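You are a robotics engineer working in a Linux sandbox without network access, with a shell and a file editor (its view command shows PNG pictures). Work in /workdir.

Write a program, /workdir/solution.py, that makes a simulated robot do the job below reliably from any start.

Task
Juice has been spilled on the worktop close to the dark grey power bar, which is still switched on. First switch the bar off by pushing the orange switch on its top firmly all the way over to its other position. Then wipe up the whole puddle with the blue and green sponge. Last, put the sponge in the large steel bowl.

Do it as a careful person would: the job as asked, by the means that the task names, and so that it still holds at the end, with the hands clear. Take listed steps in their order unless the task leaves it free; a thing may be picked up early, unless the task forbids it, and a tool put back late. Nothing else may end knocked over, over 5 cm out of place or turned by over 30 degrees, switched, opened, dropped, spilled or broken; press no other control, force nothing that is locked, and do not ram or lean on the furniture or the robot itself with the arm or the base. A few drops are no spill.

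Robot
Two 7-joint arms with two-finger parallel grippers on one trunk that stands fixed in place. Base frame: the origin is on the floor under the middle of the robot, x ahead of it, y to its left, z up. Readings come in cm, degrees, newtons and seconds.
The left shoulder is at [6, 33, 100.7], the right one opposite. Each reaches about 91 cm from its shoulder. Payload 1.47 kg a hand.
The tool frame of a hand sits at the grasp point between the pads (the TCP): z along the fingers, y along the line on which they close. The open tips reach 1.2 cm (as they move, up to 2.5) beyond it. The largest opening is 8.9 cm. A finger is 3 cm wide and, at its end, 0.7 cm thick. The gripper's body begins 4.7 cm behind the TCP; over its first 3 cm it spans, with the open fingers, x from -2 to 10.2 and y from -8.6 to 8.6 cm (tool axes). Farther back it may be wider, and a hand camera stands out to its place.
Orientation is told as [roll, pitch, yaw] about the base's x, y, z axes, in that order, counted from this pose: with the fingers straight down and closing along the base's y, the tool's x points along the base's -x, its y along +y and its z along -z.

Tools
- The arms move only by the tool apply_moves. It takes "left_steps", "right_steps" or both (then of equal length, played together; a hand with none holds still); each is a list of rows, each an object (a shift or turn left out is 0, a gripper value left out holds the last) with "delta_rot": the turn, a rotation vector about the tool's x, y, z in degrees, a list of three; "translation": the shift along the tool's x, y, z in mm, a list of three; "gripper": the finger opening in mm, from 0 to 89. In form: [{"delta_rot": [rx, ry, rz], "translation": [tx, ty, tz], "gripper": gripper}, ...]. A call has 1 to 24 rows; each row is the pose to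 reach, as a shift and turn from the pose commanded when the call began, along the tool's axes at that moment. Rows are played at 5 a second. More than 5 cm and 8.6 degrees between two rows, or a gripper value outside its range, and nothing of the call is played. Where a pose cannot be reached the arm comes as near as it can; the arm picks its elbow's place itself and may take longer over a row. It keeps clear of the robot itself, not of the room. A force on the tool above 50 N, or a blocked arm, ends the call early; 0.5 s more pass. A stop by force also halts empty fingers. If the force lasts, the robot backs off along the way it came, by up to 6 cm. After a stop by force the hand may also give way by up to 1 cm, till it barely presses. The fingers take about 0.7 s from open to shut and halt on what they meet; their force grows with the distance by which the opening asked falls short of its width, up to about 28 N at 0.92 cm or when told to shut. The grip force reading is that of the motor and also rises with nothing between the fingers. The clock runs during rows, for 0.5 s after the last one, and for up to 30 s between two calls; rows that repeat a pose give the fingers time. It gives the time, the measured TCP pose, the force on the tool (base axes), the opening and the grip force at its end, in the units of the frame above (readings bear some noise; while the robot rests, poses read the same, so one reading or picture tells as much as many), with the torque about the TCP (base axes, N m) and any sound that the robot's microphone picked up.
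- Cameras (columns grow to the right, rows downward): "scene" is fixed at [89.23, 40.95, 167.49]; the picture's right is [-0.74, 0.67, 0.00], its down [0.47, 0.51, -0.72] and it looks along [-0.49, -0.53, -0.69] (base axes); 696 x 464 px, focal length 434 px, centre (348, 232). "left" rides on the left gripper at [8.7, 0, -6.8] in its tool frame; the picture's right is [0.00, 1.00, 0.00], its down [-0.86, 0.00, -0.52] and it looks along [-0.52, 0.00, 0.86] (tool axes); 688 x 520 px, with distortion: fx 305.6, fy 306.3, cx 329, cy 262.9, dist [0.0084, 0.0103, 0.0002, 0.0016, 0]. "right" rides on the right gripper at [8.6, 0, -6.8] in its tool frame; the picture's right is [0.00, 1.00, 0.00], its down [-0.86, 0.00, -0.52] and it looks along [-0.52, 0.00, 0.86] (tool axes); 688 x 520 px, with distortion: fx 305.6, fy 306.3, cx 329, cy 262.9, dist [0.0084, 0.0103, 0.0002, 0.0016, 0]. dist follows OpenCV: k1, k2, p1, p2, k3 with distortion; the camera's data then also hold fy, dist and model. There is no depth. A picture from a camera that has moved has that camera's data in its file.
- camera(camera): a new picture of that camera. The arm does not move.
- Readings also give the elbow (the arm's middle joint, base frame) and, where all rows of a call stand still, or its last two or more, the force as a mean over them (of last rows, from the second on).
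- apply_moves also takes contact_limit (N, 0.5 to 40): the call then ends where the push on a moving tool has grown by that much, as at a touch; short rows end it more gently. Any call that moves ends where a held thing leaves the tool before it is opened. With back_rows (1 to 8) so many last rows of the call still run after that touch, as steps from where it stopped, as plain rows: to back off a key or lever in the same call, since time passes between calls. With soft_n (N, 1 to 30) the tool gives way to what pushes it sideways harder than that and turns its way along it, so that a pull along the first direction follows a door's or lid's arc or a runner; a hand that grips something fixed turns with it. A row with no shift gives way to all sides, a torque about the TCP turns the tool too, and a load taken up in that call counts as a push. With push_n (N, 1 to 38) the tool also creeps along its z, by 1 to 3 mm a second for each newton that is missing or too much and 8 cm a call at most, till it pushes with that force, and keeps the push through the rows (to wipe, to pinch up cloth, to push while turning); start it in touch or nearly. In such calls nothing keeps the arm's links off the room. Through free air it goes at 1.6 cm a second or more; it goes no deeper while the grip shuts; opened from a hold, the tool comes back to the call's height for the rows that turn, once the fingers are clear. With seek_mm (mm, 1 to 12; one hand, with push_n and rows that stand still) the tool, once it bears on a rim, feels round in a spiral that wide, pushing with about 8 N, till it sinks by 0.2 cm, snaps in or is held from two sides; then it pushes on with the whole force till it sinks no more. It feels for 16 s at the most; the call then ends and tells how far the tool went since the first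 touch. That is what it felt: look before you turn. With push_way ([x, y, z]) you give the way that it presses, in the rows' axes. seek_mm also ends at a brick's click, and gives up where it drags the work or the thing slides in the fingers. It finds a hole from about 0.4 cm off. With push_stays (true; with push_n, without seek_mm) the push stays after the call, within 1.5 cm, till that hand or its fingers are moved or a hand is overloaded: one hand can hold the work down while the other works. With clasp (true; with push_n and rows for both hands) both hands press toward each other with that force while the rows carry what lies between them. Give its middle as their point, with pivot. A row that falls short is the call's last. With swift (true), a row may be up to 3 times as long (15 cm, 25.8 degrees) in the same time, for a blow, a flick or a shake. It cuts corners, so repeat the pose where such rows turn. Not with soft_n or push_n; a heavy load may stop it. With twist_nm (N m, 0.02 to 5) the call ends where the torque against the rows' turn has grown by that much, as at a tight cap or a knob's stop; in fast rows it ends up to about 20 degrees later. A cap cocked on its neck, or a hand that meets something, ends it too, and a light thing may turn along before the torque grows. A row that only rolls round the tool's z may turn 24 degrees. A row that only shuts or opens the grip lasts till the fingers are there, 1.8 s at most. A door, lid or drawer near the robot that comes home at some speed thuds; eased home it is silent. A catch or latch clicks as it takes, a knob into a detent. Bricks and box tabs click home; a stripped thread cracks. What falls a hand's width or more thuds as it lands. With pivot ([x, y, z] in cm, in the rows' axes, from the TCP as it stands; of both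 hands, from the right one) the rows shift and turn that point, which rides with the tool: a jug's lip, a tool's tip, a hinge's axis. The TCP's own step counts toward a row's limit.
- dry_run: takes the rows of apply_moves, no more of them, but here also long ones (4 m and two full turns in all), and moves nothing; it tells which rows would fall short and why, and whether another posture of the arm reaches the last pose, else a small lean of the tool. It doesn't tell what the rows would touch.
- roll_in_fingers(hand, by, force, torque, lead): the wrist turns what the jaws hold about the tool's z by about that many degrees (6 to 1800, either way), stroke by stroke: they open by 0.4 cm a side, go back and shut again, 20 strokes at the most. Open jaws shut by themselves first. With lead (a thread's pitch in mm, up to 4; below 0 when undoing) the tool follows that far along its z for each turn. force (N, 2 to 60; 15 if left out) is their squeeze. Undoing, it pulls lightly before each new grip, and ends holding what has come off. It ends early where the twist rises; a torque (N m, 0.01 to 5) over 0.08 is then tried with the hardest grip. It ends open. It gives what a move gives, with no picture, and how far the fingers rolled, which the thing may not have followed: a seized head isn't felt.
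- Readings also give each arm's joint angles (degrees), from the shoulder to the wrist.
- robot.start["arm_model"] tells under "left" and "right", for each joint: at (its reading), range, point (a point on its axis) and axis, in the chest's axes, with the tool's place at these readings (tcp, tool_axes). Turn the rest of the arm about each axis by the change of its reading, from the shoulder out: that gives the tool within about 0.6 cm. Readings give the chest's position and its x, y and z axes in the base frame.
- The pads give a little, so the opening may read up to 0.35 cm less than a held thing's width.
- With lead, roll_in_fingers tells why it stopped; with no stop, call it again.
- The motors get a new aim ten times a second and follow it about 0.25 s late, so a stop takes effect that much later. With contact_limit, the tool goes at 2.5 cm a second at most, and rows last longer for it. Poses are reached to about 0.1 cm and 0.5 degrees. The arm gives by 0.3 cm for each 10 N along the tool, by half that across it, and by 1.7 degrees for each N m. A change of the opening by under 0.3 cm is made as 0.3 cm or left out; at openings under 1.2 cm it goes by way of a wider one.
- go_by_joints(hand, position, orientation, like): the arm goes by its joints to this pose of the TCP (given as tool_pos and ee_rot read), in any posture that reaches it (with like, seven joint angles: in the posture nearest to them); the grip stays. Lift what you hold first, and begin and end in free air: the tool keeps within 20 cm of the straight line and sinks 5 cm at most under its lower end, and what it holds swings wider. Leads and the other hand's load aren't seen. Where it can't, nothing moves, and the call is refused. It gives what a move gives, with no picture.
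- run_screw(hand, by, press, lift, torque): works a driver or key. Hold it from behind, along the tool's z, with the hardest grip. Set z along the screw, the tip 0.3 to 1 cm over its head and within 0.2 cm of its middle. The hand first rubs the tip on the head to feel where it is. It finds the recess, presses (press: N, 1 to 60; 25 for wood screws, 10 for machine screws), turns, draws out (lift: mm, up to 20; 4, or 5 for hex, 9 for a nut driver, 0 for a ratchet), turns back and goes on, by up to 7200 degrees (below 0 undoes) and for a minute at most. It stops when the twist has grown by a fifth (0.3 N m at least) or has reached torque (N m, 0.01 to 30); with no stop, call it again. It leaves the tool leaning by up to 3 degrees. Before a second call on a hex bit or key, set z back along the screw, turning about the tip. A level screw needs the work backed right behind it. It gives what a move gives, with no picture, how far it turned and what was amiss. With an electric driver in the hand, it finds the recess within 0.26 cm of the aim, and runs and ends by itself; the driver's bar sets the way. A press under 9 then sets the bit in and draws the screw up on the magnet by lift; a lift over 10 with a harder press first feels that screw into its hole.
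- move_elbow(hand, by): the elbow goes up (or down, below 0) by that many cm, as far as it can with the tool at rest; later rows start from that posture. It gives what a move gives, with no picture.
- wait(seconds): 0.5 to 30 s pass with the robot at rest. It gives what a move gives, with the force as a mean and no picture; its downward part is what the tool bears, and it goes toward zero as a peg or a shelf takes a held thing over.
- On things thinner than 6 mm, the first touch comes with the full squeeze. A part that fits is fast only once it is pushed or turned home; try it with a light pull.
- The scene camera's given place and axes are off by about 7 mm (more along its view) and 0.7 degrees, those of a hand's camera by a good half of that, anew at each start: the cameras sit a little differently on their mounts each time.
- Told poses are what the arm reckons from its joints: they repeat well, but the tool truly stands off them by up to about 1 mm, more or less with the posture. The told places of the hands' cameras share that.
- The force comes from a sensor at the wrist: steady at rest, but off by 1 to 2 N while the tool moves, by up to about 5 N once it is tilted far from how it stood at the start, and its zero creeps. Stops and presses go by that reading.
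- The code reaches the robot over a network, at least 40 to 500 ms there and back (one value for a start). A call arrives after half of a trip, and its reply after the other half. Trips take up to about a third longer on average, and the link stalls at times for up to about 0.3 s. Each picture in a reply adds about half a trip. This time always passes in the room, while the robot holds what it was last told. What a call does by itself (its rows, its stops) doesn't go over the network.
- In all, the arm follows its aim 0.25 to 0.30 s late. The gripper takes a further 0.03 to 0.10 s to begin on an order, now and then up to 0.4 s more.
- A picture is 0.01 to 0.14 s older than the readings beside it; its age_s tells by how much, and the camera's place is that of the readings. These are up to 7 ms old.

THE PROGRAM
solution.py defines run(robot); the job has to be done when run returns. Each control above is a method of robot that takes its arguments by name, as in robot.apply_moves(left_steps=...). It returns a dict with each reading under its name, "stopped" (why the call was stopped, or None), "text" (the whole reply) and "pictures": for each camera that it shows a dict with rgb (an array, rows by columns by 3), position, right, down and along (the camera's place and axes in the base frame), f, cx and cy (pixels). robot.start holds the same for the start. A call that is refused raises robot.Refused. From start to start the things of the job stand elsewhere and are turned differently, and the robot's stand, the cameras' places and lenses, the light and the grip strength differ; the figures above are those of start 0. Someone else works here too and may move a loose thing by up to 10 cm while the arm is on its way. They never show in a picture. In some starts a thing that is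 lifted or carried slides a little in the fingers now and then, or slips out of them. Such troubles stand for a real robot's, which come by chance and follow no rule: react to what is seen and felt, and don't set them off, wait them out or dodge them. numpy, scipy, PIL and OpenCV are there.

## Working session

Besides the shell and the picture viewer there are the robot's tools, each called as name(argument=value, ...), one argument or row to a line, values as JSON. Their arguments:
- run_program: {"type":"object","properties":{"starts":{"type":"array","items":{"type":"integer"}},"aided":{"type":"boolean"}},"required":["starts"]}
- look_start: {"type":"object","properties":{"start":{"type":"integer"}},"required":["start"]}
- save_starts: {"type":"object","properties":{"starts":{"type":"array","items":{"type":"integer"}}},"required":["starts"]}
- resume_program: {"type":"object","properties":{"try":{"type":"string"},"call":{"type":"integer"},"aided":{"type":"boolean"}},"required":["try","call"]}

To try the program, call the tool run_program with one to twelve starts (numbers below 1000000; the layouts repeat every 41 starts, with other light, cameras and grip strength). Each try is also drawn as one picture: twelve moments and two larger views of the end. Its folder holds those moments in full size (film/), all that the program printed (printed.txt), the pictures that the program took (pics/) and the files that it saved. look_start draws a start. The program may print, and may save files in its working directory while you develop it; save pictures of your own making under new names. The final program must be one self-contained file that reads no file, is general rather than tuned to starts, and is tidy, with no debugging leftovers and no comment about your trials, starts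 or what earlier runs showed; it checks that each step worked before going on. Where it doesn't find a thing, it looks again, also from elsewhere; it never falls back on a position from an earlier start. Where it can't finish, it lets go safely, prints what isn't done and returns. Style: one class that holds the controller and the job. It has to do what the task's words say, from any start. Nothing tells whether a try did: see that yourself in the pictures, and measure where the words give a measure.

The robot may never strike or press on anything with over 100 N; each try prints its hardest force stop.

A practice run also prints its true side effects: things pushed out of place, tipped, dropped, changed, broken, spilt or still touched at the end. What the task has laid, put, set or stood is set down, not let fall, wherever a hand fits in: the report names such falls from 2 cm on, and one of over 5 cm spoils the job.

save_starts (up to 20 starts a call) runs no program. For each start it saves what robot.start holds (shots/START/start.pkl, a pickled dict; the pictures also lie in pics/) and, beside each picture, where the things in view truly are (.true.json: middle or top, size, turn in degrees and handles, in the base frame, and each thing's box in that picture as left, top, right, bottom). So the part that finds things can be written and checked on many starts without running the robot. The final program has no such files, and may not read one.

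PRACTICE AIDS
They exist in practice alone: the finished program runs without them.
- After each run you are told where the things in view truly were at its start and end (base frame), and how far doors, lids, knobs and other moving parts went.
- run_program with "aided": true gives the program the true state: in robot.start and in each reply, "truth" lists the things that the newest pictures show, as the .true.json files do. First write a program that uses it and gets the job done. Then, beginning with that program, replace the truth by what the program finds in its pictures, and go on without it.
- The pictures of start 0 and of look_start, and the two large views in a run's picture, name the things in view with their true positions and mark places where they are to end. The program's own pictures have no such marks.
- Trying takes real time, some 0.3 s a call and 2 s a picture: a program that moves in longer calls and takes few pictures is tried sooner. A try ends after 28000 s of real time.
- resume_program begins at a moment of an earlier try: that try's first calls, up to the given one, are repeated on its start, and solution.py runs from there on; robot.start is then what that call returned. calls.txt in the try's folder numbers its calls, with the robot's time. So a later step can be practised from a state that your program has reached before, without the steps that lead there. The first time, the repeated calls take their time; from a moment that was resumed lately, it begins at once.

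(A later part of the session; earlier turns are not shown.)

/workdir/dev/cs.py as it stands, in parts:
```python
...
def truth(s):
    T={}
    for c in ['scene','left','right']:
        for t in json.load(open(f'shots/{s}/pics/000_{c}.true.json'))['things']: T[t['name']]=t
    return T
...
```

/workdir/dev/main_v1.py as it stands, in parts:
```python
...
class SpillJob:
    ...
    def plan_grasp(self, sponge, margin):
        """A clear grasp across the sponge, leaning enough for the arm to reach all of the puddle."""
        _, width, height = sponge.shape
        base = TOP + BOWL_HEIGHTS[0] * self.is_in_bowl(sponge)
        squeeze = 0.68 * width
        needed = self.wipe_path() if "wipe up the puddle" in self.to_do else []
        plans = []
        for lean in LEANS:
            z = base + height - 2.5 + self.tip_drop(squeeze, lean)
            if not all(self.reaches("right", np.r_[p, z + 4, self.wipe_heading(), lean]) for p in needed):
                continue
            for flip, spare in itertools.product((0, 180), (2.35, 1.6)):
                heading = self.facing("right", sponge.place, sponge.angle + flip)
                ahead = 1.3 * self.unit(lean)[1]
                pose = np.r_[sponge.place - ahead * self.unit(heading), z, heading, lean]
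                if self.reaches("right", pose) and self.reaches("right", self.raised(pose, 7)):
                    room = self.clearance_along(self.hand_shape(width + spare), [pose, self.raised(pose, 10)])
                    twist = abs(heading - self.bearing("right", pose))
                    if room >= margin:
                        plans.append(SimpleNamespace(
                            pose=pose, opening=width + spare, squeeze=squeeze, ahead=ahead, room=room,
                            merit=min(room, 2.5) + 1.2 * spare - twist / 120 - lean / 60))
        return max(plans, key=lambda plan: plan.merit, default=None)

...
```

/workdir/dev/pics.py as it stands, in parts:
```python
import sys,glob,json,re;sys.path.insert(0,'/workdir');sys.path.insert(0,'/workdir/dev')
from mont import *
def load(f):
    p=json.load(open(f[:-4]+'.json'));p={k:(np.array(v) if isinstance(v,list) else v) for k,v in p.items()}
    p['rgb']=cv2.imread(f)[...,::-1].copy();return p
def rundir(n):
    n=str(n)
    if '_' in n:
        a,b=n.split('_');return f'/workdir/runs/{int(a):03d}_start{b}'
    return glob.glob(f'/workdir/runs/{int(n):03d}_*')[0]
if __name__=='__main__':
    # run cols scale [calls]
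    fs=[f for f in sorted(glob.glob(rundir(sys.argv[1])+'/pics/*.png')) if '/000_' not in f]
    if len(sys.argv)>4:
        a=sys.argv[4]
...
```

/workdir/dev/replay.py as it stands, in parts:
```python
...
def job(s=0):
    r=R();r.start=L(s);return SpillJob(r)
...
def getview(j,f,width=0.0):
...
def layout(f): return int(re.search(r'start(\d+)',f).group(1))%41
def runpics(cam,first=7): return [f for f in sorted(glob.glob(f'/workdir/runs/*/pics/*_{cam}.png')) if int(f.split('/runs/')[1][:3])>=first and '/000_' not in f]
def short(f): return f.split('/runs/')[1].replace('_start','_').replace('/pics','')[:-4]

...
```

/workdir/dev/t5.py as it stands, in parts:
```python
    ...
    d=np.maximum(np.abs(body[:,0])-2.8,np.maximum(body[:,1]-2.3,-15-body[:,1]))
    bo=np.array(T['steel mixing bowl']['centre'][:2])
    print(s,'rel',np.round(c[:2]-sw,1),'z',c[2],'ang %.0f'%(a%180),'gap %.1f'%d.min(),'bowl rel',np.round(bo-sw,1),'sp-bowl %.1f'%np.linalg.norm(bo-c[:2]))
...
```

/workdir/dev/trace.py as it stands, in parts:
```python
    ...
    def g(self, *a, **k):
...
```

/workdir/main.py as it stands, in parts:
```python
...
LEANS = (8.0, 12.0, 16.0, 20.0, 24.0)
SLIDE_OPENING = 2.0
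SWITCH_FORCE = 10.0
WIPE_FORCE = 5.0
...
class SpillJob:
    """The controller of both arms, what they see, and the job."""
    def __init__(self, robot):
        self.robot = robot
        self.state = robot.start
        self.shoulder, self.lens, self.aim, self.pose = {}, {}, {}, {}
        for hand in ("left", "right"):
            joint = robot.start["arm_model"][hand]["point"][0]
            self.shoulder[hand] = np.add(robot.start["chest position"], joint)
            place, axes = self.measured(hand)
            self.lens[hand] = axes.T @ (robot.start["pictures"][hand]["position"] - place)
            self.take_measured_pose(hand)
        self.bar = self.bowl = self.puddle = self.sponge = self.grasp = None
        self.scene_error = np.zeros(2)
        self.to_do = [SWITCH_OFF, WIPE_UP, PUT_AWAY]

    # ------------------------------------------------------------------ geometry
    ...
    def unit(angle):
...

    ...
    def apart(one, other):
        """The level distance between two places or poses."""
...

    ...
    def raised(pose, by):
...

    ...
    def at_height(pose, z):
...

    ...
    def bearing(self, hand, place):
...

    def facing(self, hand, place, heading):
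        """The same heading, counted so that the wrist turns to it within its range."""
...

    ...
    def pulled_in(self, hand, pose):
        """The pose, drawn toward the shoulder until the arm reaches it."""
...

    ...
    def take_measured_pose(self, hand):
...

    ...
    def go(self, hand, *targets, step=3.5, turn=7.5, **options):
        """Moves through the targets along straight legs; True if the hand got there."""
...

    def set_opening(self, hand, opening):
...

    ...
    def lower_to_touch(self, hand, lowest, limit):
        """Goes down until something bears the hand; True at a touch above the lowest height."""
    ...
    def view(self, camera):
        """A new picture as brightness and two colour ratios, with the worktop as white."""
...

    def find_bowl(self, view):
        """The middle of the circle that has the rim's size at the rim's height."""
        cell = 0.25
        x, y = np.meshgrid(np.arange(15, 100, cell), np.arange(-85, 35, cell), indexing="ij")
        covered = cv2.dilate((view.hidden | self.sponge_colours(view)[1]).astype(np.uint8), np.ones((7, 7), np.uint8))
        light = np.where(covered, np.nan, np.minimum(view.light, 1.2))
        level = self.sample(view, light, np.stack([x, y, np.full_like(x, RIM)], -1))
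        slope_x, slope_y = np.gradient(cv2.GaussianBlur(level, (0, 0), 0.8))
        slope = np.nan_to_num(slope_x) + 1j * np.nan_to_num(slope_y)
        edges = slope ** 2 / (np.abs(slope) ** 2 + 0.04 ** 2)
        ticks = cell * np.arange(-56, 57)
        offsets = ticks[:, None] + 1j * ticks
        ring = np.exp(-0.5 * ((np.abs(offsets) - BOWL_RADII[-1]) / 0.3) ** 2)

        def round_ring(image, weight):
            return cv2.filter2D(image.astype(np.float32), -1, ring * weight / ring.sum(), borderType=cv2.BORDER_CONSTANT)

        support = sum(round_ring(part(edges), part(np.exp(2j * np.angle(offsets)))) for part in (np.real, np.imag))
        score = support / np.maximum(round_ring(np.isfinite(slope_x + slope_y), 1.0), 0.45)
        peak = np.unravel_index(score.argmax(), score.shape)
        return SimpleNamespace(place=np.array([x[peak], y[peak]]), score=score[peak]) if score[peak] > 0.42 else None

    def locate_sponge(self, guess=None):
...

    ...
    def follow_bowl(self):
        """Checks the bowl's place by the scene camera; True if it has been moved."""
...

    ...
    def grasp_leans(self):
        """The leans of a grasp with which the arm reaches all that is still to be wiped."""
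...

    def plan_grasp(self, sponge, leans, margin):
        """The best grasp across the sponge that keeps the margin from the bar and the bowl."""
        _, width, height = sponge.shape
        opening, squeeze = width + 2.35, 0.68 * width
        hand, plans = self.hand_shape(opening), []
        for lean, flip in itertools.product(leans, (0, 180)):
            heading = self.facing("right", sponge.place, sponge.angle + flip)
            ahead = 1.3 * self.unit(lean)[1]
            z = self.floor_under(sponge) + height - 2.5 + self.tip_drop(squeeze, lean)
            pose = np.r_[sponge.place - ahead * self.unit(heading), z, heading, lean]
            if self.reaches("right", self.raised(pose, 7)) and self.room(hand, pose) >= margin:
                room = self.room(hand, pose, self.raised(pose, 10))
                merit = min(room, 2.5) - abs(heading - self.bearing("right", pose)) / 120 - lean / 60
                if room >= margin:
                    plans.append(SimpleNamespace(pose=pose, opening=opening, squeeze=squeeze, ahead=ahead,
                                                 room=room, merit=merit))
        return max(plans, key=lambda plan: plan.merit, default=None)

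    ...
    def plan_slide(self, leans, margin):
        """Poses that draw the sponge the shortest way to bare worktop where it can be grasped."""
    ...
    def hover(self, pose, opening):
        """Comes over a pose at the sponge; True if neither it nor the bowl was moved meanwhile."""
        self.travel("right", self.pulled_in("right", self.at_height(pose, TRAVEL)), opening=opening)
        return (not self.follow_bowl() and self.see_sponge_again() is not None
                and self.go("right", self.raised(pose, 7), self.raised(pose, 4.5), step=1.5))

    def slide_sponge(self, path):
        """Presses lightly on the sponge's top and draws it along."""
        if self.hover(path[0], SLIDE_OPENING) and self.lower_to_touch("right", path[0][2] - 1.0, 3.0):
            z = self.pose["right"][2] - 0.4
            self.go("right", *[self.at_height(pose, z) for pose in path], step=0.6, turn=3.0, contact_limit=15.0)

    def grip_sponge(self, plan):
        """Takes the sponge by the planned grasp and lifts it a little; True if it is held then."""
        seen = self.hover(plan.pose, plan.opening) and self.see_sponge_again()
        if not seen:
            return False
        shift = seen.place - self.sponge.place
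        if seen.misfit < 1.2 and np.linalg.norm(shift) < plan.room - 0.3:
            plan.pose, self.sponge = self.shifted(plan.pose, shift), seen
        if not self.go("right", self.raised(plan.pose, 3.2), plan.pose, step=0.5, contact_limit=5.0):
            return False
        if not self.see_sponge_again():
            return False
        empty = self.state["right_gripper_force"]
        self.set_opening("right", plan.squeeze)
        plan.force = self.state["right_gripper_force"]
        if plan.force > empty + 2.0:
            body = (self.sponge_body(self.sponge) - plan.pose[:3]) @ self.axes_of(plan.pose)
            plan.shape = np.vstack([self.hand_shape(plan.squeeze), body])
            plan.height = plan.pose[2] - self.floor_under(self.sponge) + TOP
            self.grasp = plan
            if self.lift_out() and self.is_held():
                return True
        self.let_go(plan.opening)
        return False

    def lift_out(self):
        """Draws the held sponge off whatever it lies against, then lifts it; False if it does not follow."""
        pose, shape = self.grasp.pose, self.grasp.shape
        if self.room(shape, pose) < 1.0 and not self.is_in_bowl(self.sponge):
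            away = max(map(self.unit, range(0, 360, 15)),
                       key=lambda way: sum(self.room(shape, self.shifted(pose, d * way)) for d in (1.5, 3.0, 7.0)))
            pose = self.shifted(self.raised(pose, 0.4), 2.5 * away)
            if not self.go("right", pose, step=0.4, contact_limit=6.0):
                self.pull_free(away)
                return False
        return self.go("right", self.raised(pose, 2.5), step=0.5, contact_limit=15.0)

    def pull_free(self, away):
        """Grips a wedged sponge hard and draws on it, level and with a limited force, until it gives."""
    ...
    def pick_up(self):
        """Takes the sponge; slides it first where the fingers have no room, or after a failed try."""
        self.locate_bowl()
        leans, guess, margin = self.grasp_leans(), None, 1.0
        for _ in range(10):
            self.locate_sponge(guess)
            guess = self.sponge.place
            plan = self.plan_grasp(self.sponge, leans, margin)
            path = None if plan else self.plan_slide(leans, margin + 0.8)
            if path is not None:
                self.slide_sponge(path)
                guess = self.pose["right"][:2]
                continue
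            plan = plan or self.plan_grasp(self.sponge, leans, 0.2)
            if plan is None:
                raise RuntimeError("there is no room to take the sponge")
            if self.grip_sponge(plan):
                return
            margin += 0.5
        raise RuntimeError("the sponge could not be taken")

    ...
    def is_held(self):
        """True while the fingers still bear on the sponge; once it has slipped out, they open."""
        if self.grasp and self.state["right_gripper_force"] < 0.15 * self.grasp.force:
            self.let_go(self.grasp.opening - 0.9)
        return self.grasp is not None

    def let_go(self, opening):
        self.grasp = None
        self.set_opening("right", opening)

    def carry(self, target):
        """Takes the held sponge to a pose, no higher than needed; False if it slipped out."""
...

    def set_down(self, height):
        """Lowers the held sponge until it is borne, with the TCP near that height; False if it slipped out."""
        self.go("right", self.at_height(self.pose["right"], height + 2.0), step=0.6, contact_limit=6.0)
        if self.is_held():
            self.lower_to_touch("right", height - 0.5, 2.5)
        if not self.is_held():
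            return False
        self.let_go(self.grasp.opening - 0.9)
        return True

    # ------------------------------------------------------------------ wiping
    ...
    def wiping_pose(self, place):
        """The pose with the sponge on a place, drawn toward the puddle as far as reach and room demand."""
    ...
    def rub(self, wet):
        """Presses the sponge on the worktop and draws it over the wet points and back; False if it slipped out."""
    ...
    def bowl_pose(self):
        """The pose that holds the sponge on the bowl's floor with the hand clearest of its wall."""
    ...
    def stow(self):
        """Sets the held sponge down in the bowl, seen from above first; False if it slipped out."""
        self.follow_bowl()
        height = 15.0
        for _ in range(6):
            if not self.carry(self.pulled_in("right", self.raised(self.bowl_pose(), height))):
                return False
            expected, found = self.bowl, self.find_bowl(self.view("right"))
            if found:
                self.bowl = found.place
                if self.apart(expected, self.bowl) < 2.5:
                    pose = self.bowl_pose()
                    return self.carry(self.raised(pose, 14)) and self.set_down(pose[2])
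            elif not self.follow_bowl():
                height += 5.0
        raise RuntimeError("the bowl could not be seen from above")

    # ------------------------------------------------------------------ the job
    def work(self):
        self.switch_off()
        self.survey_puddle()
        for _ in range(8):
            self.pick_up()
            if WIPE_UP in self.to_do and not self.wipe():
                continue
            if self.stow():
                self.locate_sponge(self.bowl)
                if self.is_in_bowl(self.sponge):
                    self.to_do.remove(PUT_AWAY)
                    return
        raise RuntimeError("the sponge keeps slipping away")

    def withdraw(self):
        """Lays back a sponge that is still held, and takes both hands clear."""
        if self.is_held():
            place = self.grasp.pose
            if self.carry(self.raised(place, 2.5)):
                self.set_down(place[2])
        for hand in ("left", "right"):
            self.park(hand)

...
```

```bash
cd /workdir && python - <<'EOF'
s=open('main.py').read()
def rep(a,b):
    global s
    assert s.count(a)==1,(s.count(a),a)
    s=s.replace(a,b)
rep('''SLIDE_OPENING = 2.0
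''','''GRASP_OFFSETS = (0.0, 2.0, -2.0, 3.5, -3.5)  # along the sponge, where its middle is hemmed in
SLIDE_OPENING = 2.0
''')
rep('''    def plan_grasp(self, sponge, leans, margin):
''','''    def plan_grasp(self, sponge, leans, margin, offsets=(0.0,)):
''')
rep('''        for lean, flip in itertools.product(leans, (0, 180)):
            heading = self.facing("right", sponge.place, sponge.angle + flip)
            ahead = 1.3 * self.unit(lean)[1]
''','''        for lean, flip, offset in itertools.product(leans, (0, 180), offsets):
            heading = self.facing("right", sponge.place, sponge.angle + flip)
            ahead = 1.3 * self.unit(lean)[1] + offset
''')
rep('''                merit = min(room, 2.5) - abs(heading - self.bearing("right", pose)) / 120 - lean / 60
                if room >= margin:
                    plans.append(SimpleNamespace(pose=pose, opening=opening, squeeze=squeeze, ahead=ahead,
                                                 room=room, merit=merit))
''','''                twist = abs(heading - self.bearing("right", pose))
                merit = min(room, 2.5) - twist / 120 - lean / 60 - 0.7 * abs(offset)
                if room >= margin:
                    plans.append(SimpleNamespace(pose=pose, opening=opening, squeeze=squeeze, ahead=ahead,
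                                                 offset=offset, room=room, merit=merit))
''')
rep('''        """Draws the held sponge off whatever it lies against, then lifts it; False if it does not follow."""
''','''        """Draws the held sponge off whatever it lies against and lifts it; False if it needs a new grasp."""
''')
rep('''            if not self.go("right", pose, step=0.4, contact_limit=6.0):
                self.pull_free(away)
''','''            if self.grasp.offset or not self.go("right", pose, step=0.4, contact_limit=6.0):
                self.pull_free(away)
''')
rep('''        leans, guess, margin = self.grasp_leans(), None, 1.0
        for _ in range(10):
            self.locate_sponge(guess)
            guess = self.sponge.place
            plan = self.plan_grasp(self.sponge, leans, margin)
            path = None if plan else self.plan_slide(leans, margin + 0.8)
            if path is not None:
                self.slide_sponge(path)
                guess = self.pose["right"][:2]
                continue
            plan = plan or self.plan_grasp(self.sponge, leans, 0.2)
            if plan is None:
                raise RuntimeError("there is no room to take the sponge")
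            if self.grip_sponge(plan):
                return
            margin += 0.5
''','''        leans, margin, guess, slid_from = self.grasp_leans(), 1.0, None, None
        for _ in range(10):
            self.locate_sponge(guess)
            guess = self.sponge.place
            stuck = slid_from is not None and self.apart(slid_from, guess) < 1.0
            plan = self.plan_grasp(self.sponge, leans, margin)
            path = None if plan else self.plan_slide(leans, margin + 0.8)
            if plan is None and (path is None or stuck):
                plan = self.plan_grasp(self.sponge, leans, 0.2, GRASP_OFFSETS)
            if plan:
                if self.grip_sponge(plan):
                    return
                margin, slid_from = margin + 0.5, None
            elif path is not None:
                self.slide_sponge(path)
                slid_from, guess = guess, self.pose["right"][:2]
            else:
                raise RuntimeError("there is no room to take the sponge")
''')
rep('''    def set_down(self, height):
        """Lowers the held sponge until it is borne, with the TCP near that height; False if it slipped out."""
        self.go("right", self.at_height(self.pose["right"], height + 2.0), step=0.6, contact_limit=6.0)
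        if self.is_held():
            self.lower_to_touch("right", height - 0.5, 2.5)
        if not self.is_held():
            return False
        self.let_go(self.grasp.opening - 0.9)
        return True
''','''    def lower_sponge(self, height):
        """Lowers the held sponge until it is borne; True if it is still held then, with the TCP near that height."""
        self.go("right", self.at_height(self.pose["right"], height + 2.0), step=0.6, contact_limit=5.0)
        if self.is_held():
            self.lower_to_touch("right", height - 0.5, 2.5)
        return self.is_held() and self.pose["right"][2] < height + 3.0
''')
rep('''        if self.grasp and self.state["right_gripper_force"] < 0.15 * self.grasp.force:
            self.let_go(self.grasp.opening - 0.9)
        return self.grasp is not None

    def let_go(self, opening):
        self.grasp = None
        self.set_opening("right", opening)
''','''        if self.grasp and self.state["right_gripper_force"] < 0.15 * self.grasp.force:
            self.let_go()
        return self.grasp is not None

    def let_go(self):
        if self.grasp:
            self.set_opening("right", self.grasp.opening - 0.9)
        self.grasp = None
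''')
rep('''        self.let_go(plan.opening)
        return False
''','''        self.grasp = None
        self.set_opening("right", plan.opening)
        return False
''')
rep('''            self.follow_bowl()
            toward_bowl = (self.bowl - middle) / self.apart(self.bowl, middle)
            if not self.rub(wet) or not self.carry(self.raised(self.wiping_pose(middle + 16 * toward_bowl), 2.5)):
                return False
''','''            self.follow_bowl()
            if not self.rub(wet):
                return False
            self.follow_bowl()
            toward_bowl = (self.bowl - middle) / self.apart(self.bowl, middle)
            if not self.carry(self.raised(self.wiping_pose(middle + 16 * toward_bowl), 2.5)):
                return False
''')
rep('''        for _ in range(6):
            if not self.carry(self.pulled_in("right", self.raised(self.bowl_pose(), height))):
                return False
            expected, found = self.bowl, self.find_bowl(self.view("right"))
            if found:
                self.bowl = found.place
                if self.apart(expected, self.bowl) < 2.5:
                    pose = self.bowl_pose()
                    return self.carry(self.raised(pose, 14)) and self.set_down(pose[2])
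            elif not self.follow_bowl():
                height += 5.0
        raise RuntimeError("the bowl could not be seen from above")
''','''        for _ in range(8):
            if not self.is_held() or not self.carry(self.pulled_in("right", self.raised(self.bowl_pose(), height))):
                return False
            expected, found = self.bowl, self.find_bowl(self.view("right"))
            if found:
                self.bowl = found.place
                pose = self.bowl_pose()
                if (self.apart(expected, self.bowl) < 2.5 and self.carry(self.raised(pose, 14))
                        and self.lower_sponge(pose[2])):
                    self.let_go()
                    return True
            elif not self.follow_bowl():
                height = min(height + 5.0, 30.0)
        raise RuntimeError("the sponge could not be brought to the bowl's floor")
''')
rep('''                self.locate_sponge(self.bowl)
                if self.is_in_bowl''','''                self.locate_sponge(self.bowl)
                self.follow_bowl()
                if self.is_in_bowl''')
rep('''            if self.carry(self.raised(place, 2.5)):
                self.set_down(place[2])
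''','''            if self.carry(self.raised(place, 2.5)):
                self.lower_sponge(place[2])
                self.let_go()
''')
open('main.py','w').write(s)
t=open('dev/trace.py').read().replace('set_down','lower_sponge')
open('dev/trace.py','w').write(t)
EOF
cat > dev/t7.py <<'EOF'
from replay import *
import inspect,textwrap
src=textwrap.dedent(inspect.getsource(SpillJob.find_bowl)).replace('> 0.42','> 0')
ns=dict(vars(main));exec(src,ns);SpillJob.find_bowl=ns['find_bowl']
j=job();good=[];bad=[]
for f in runpics('right',15):
    if layout(f) not in S: continue
    w=4.5 if int(f.split('/')[-1][:3])>75 else 0
    v=getview(j,f,w);bo=np.array(truth(layout(f))['steel mixing bowl']['centre'][:2]);o=j.find_bowl(v)
    e=np.linalg.norm(o.place-bo);over=np.linalg.norm(v.place[:2]-bo)<12 and v.place[2]>112
    (good if e<2.5 else bad).append((round(float(o.score),2),round(e,1),int(over),short(f)))
print('good over',sorted(g for g in good if g[2])[:14]);print('bad',sorted(bad)[::-1][:14]);print('bad over',[b for b in bad if b[2]])
EOF
python dev/t7.py
```

```text
Traceback (most recent call last):
  File "/workdir/dev/t7.py", line 10, in <module>
    e=np.linalg.norm(o.place-bo);over=np.linalg.norm(v.place[:2]-bo)<12 and v.place[2]>112
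                     ^^^^^^^
AttributeError: 'NoneType' object has no attribute 'place'
```

```bash
cd /workdir && sed -i "s/replace('> 0.42','> 0')/replace('> 0.42','> -9')/" dev/t7.py && python dev/t7.py
```

```text
good over [(0.37, np.float64(1.4), 1, '015_46/098_right'), (0.4, np.float64(0.9), 1, '015_46/083_right'), (0.4, np.float64(1.0), 1, '015_45/102_right'), (0.4, np.float64(1.4), 1, '016_63/101_right'), (0.41, np.float64(0.5), 1, '015_42/102_right'), (0.42, np.float64(1.4), 1, '016_56/105_right'), (0.42, np.float64(2.3), 1, '016_53/098_right'), (0.44, np.float64(1.8), 1, '016_62/102_right'), (0.48, np.float64(0.8), 1, '016_53/039_right'), (0.49, np.float64(0.9), 1, '015_46/037_right'), (0.5, np.float64(0.3), 1, '015_45/089_right'), (0.51, np.float64(0.9), 1, '016_63/088_right'), (0.51, np.float64(1.2), 1, '016_59/099_right'), (0.52, np.float64(0.6), 1, '015_45/039_right')]
bad [(0.36, np.float64(2.6), 0, '015_49/047_right'), (0.33, np.float64(7.6), 0, '016_60/043_right'), (0.32, np.float64(30.5), 0, '016_54/055_right'), (0.31, np.float64(40.8), 0, '015_45/046_right'), (0.31, np.float64(29.6), 0, '016_55/043_right'), (0.29, np.float64(10.4), 0, '016_52/045_right'), (0.28, np.float64(31.4), 0, '016_54/041_right'), (0.28, np.float64(30.4), 0, '016_57/044_right'), (0.28, np.float64(29.6), 0, '015_49/043_right'), (0.28, np.float64(4.1), 0, '016_59/043_right'), (0.27, np.float64(33.6), 0, '016_62/047_right'), (0.27, np.float64(31.6), 0, '016_54/058_right'), (0.27, np.float64(30.7), 0, '016_63/043_right'), (0.27, np.float64(11.7), 0, '015_24/047_right')]
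bad over []
```

```bash
cd /workdir && cat > dev/faults.py <<'EOF'

# ---- development only: faults made by the test itself
_TABLE={(49,-8):('drop','rub',0,0.6),(55,2):('dropup','rub',3,0.5),(47,5):('drop','stow',0,0.4),(50,-2):('drop','stow',0,0.7),
        (47,-8):('drop','stow',0,1.0),(46,0):('bowl',),(43,-7):('sponge',),(42,-2):('high',),(63,2):('end',),(57,-5):('raise',),
        (61,-1):('drop','stow',0,0.8),(69,-14):('drop','stow',0,0.58)}
_F=SimpleNamespace(kind=None,stage=None,count=0,done=False)
def _over(name,fn):
    f=getattr(SpillJob,name);setattr(SpillJob,name,lambda self,*a,**k:fn(f,self,*a,**k))
def _init(f,self,robot):
    f(self,robot);c=[t for t in robot.start['truth'] if t['name']=='sponge'][0]['centre'][:2]
    _F.kind=_TABLE[min(_TABLE,key=lambda k:np.hypot(k[0]-c[0],k[1]-c[1]))];print('FAULT',_F.kind)
_over('__init__',_init)
def _stage(name):
    def g(f,self,*a,**k):
        _F.stage,_F.count=name,0
        if _F.kind[0]=='raise' and name=='stow': raise RuntimeError('test')
        r=f(self,*a,**k);_F.stage=None;return r
    _over(name,g)
_stage('rub');_stage('stow')
def _play(f,self,hand,poses,**k):
    K=_F.kind
    if K[0].startswith('drop') and not _F.done and _F.stage==K[1]:
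        _F.count+=1
        if (K[0]=='drop') or len(poses)==20:
            _F.done=True;f(self,hand,poses[:max(1,round(len(poses)*K[3]))],**k);p=self.pose[hand]
            print('DROP at',np.round(p,1));print('# DROP',file=_LOG)
            f(self,hand,[p]*4,opening=8.9)
            if K[0]=='dropup': p=self.raised(p,4);f(self,hand,[p])
            f(self,hand,[p]*4,opening=self.grasp.squeeze);self.take_measured_pose(hand);return False
    return f(self,hand,poses,**k)
_over('play',_play)
def _fb(f,self,view):
    r=f(self,view)
    if _F.kind[0]=='bowl' and _F.stage=='stow' and not _F.done and r:
        r.place=r.place+(0,7)
    return r
_over('find_bowl',_fb)
def _ls(f,self,h):
    if _F.kind[0]=='bowl': _F.done=True
    r=f(self,h);print('lowered',r,np.round(self.pose['right'],1),h);return r
_over('lower_sponge',_ls)
def _loc(f,self,*a):
    f(self,*a);t=[t for t in self.robot.camera(camera='right').get('truth',[]) if t['name']=='sponge']
    print('sponge',np.round(self.sponge.place,1),round(self.sponge.angle%180),self.sponge.shape,round(self.sponge.misfit,1),'true',t and (t[0]['centre'],t[0]['top_z']))
    if _F.kind[0]=='sponge' and not _F.done: _F.done=True;self.sponge.place=self.sponge.place+(5,-3)
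_over('locate_sponge',_loc)
def _pg(f,self,sponge,leans,margin,offsets=(0.0,)):
    if _F.kind[0]=='end' and not _F.done:
        r=f(self,sponge,leans,margin,(3.5,));_F.done=True;return r
    return f(self,sponge,leans,margin,offsets)
_over('plan_grasp',_pg)
def _gs(f,self,plan):
    if _F.kind[0]=='high': plan.pose[2]+=1.2
    r=f(self,plan)
    if r and _F.kind[0]=='high': plan.height-=1.2
    return r
_over('grip_sponge',_gs)
EOF
cat main.py dev/trace.py dev/faults.py > solution.py; python -c "import solution"; rm -f trace.txt
```

```text
(no output)
```

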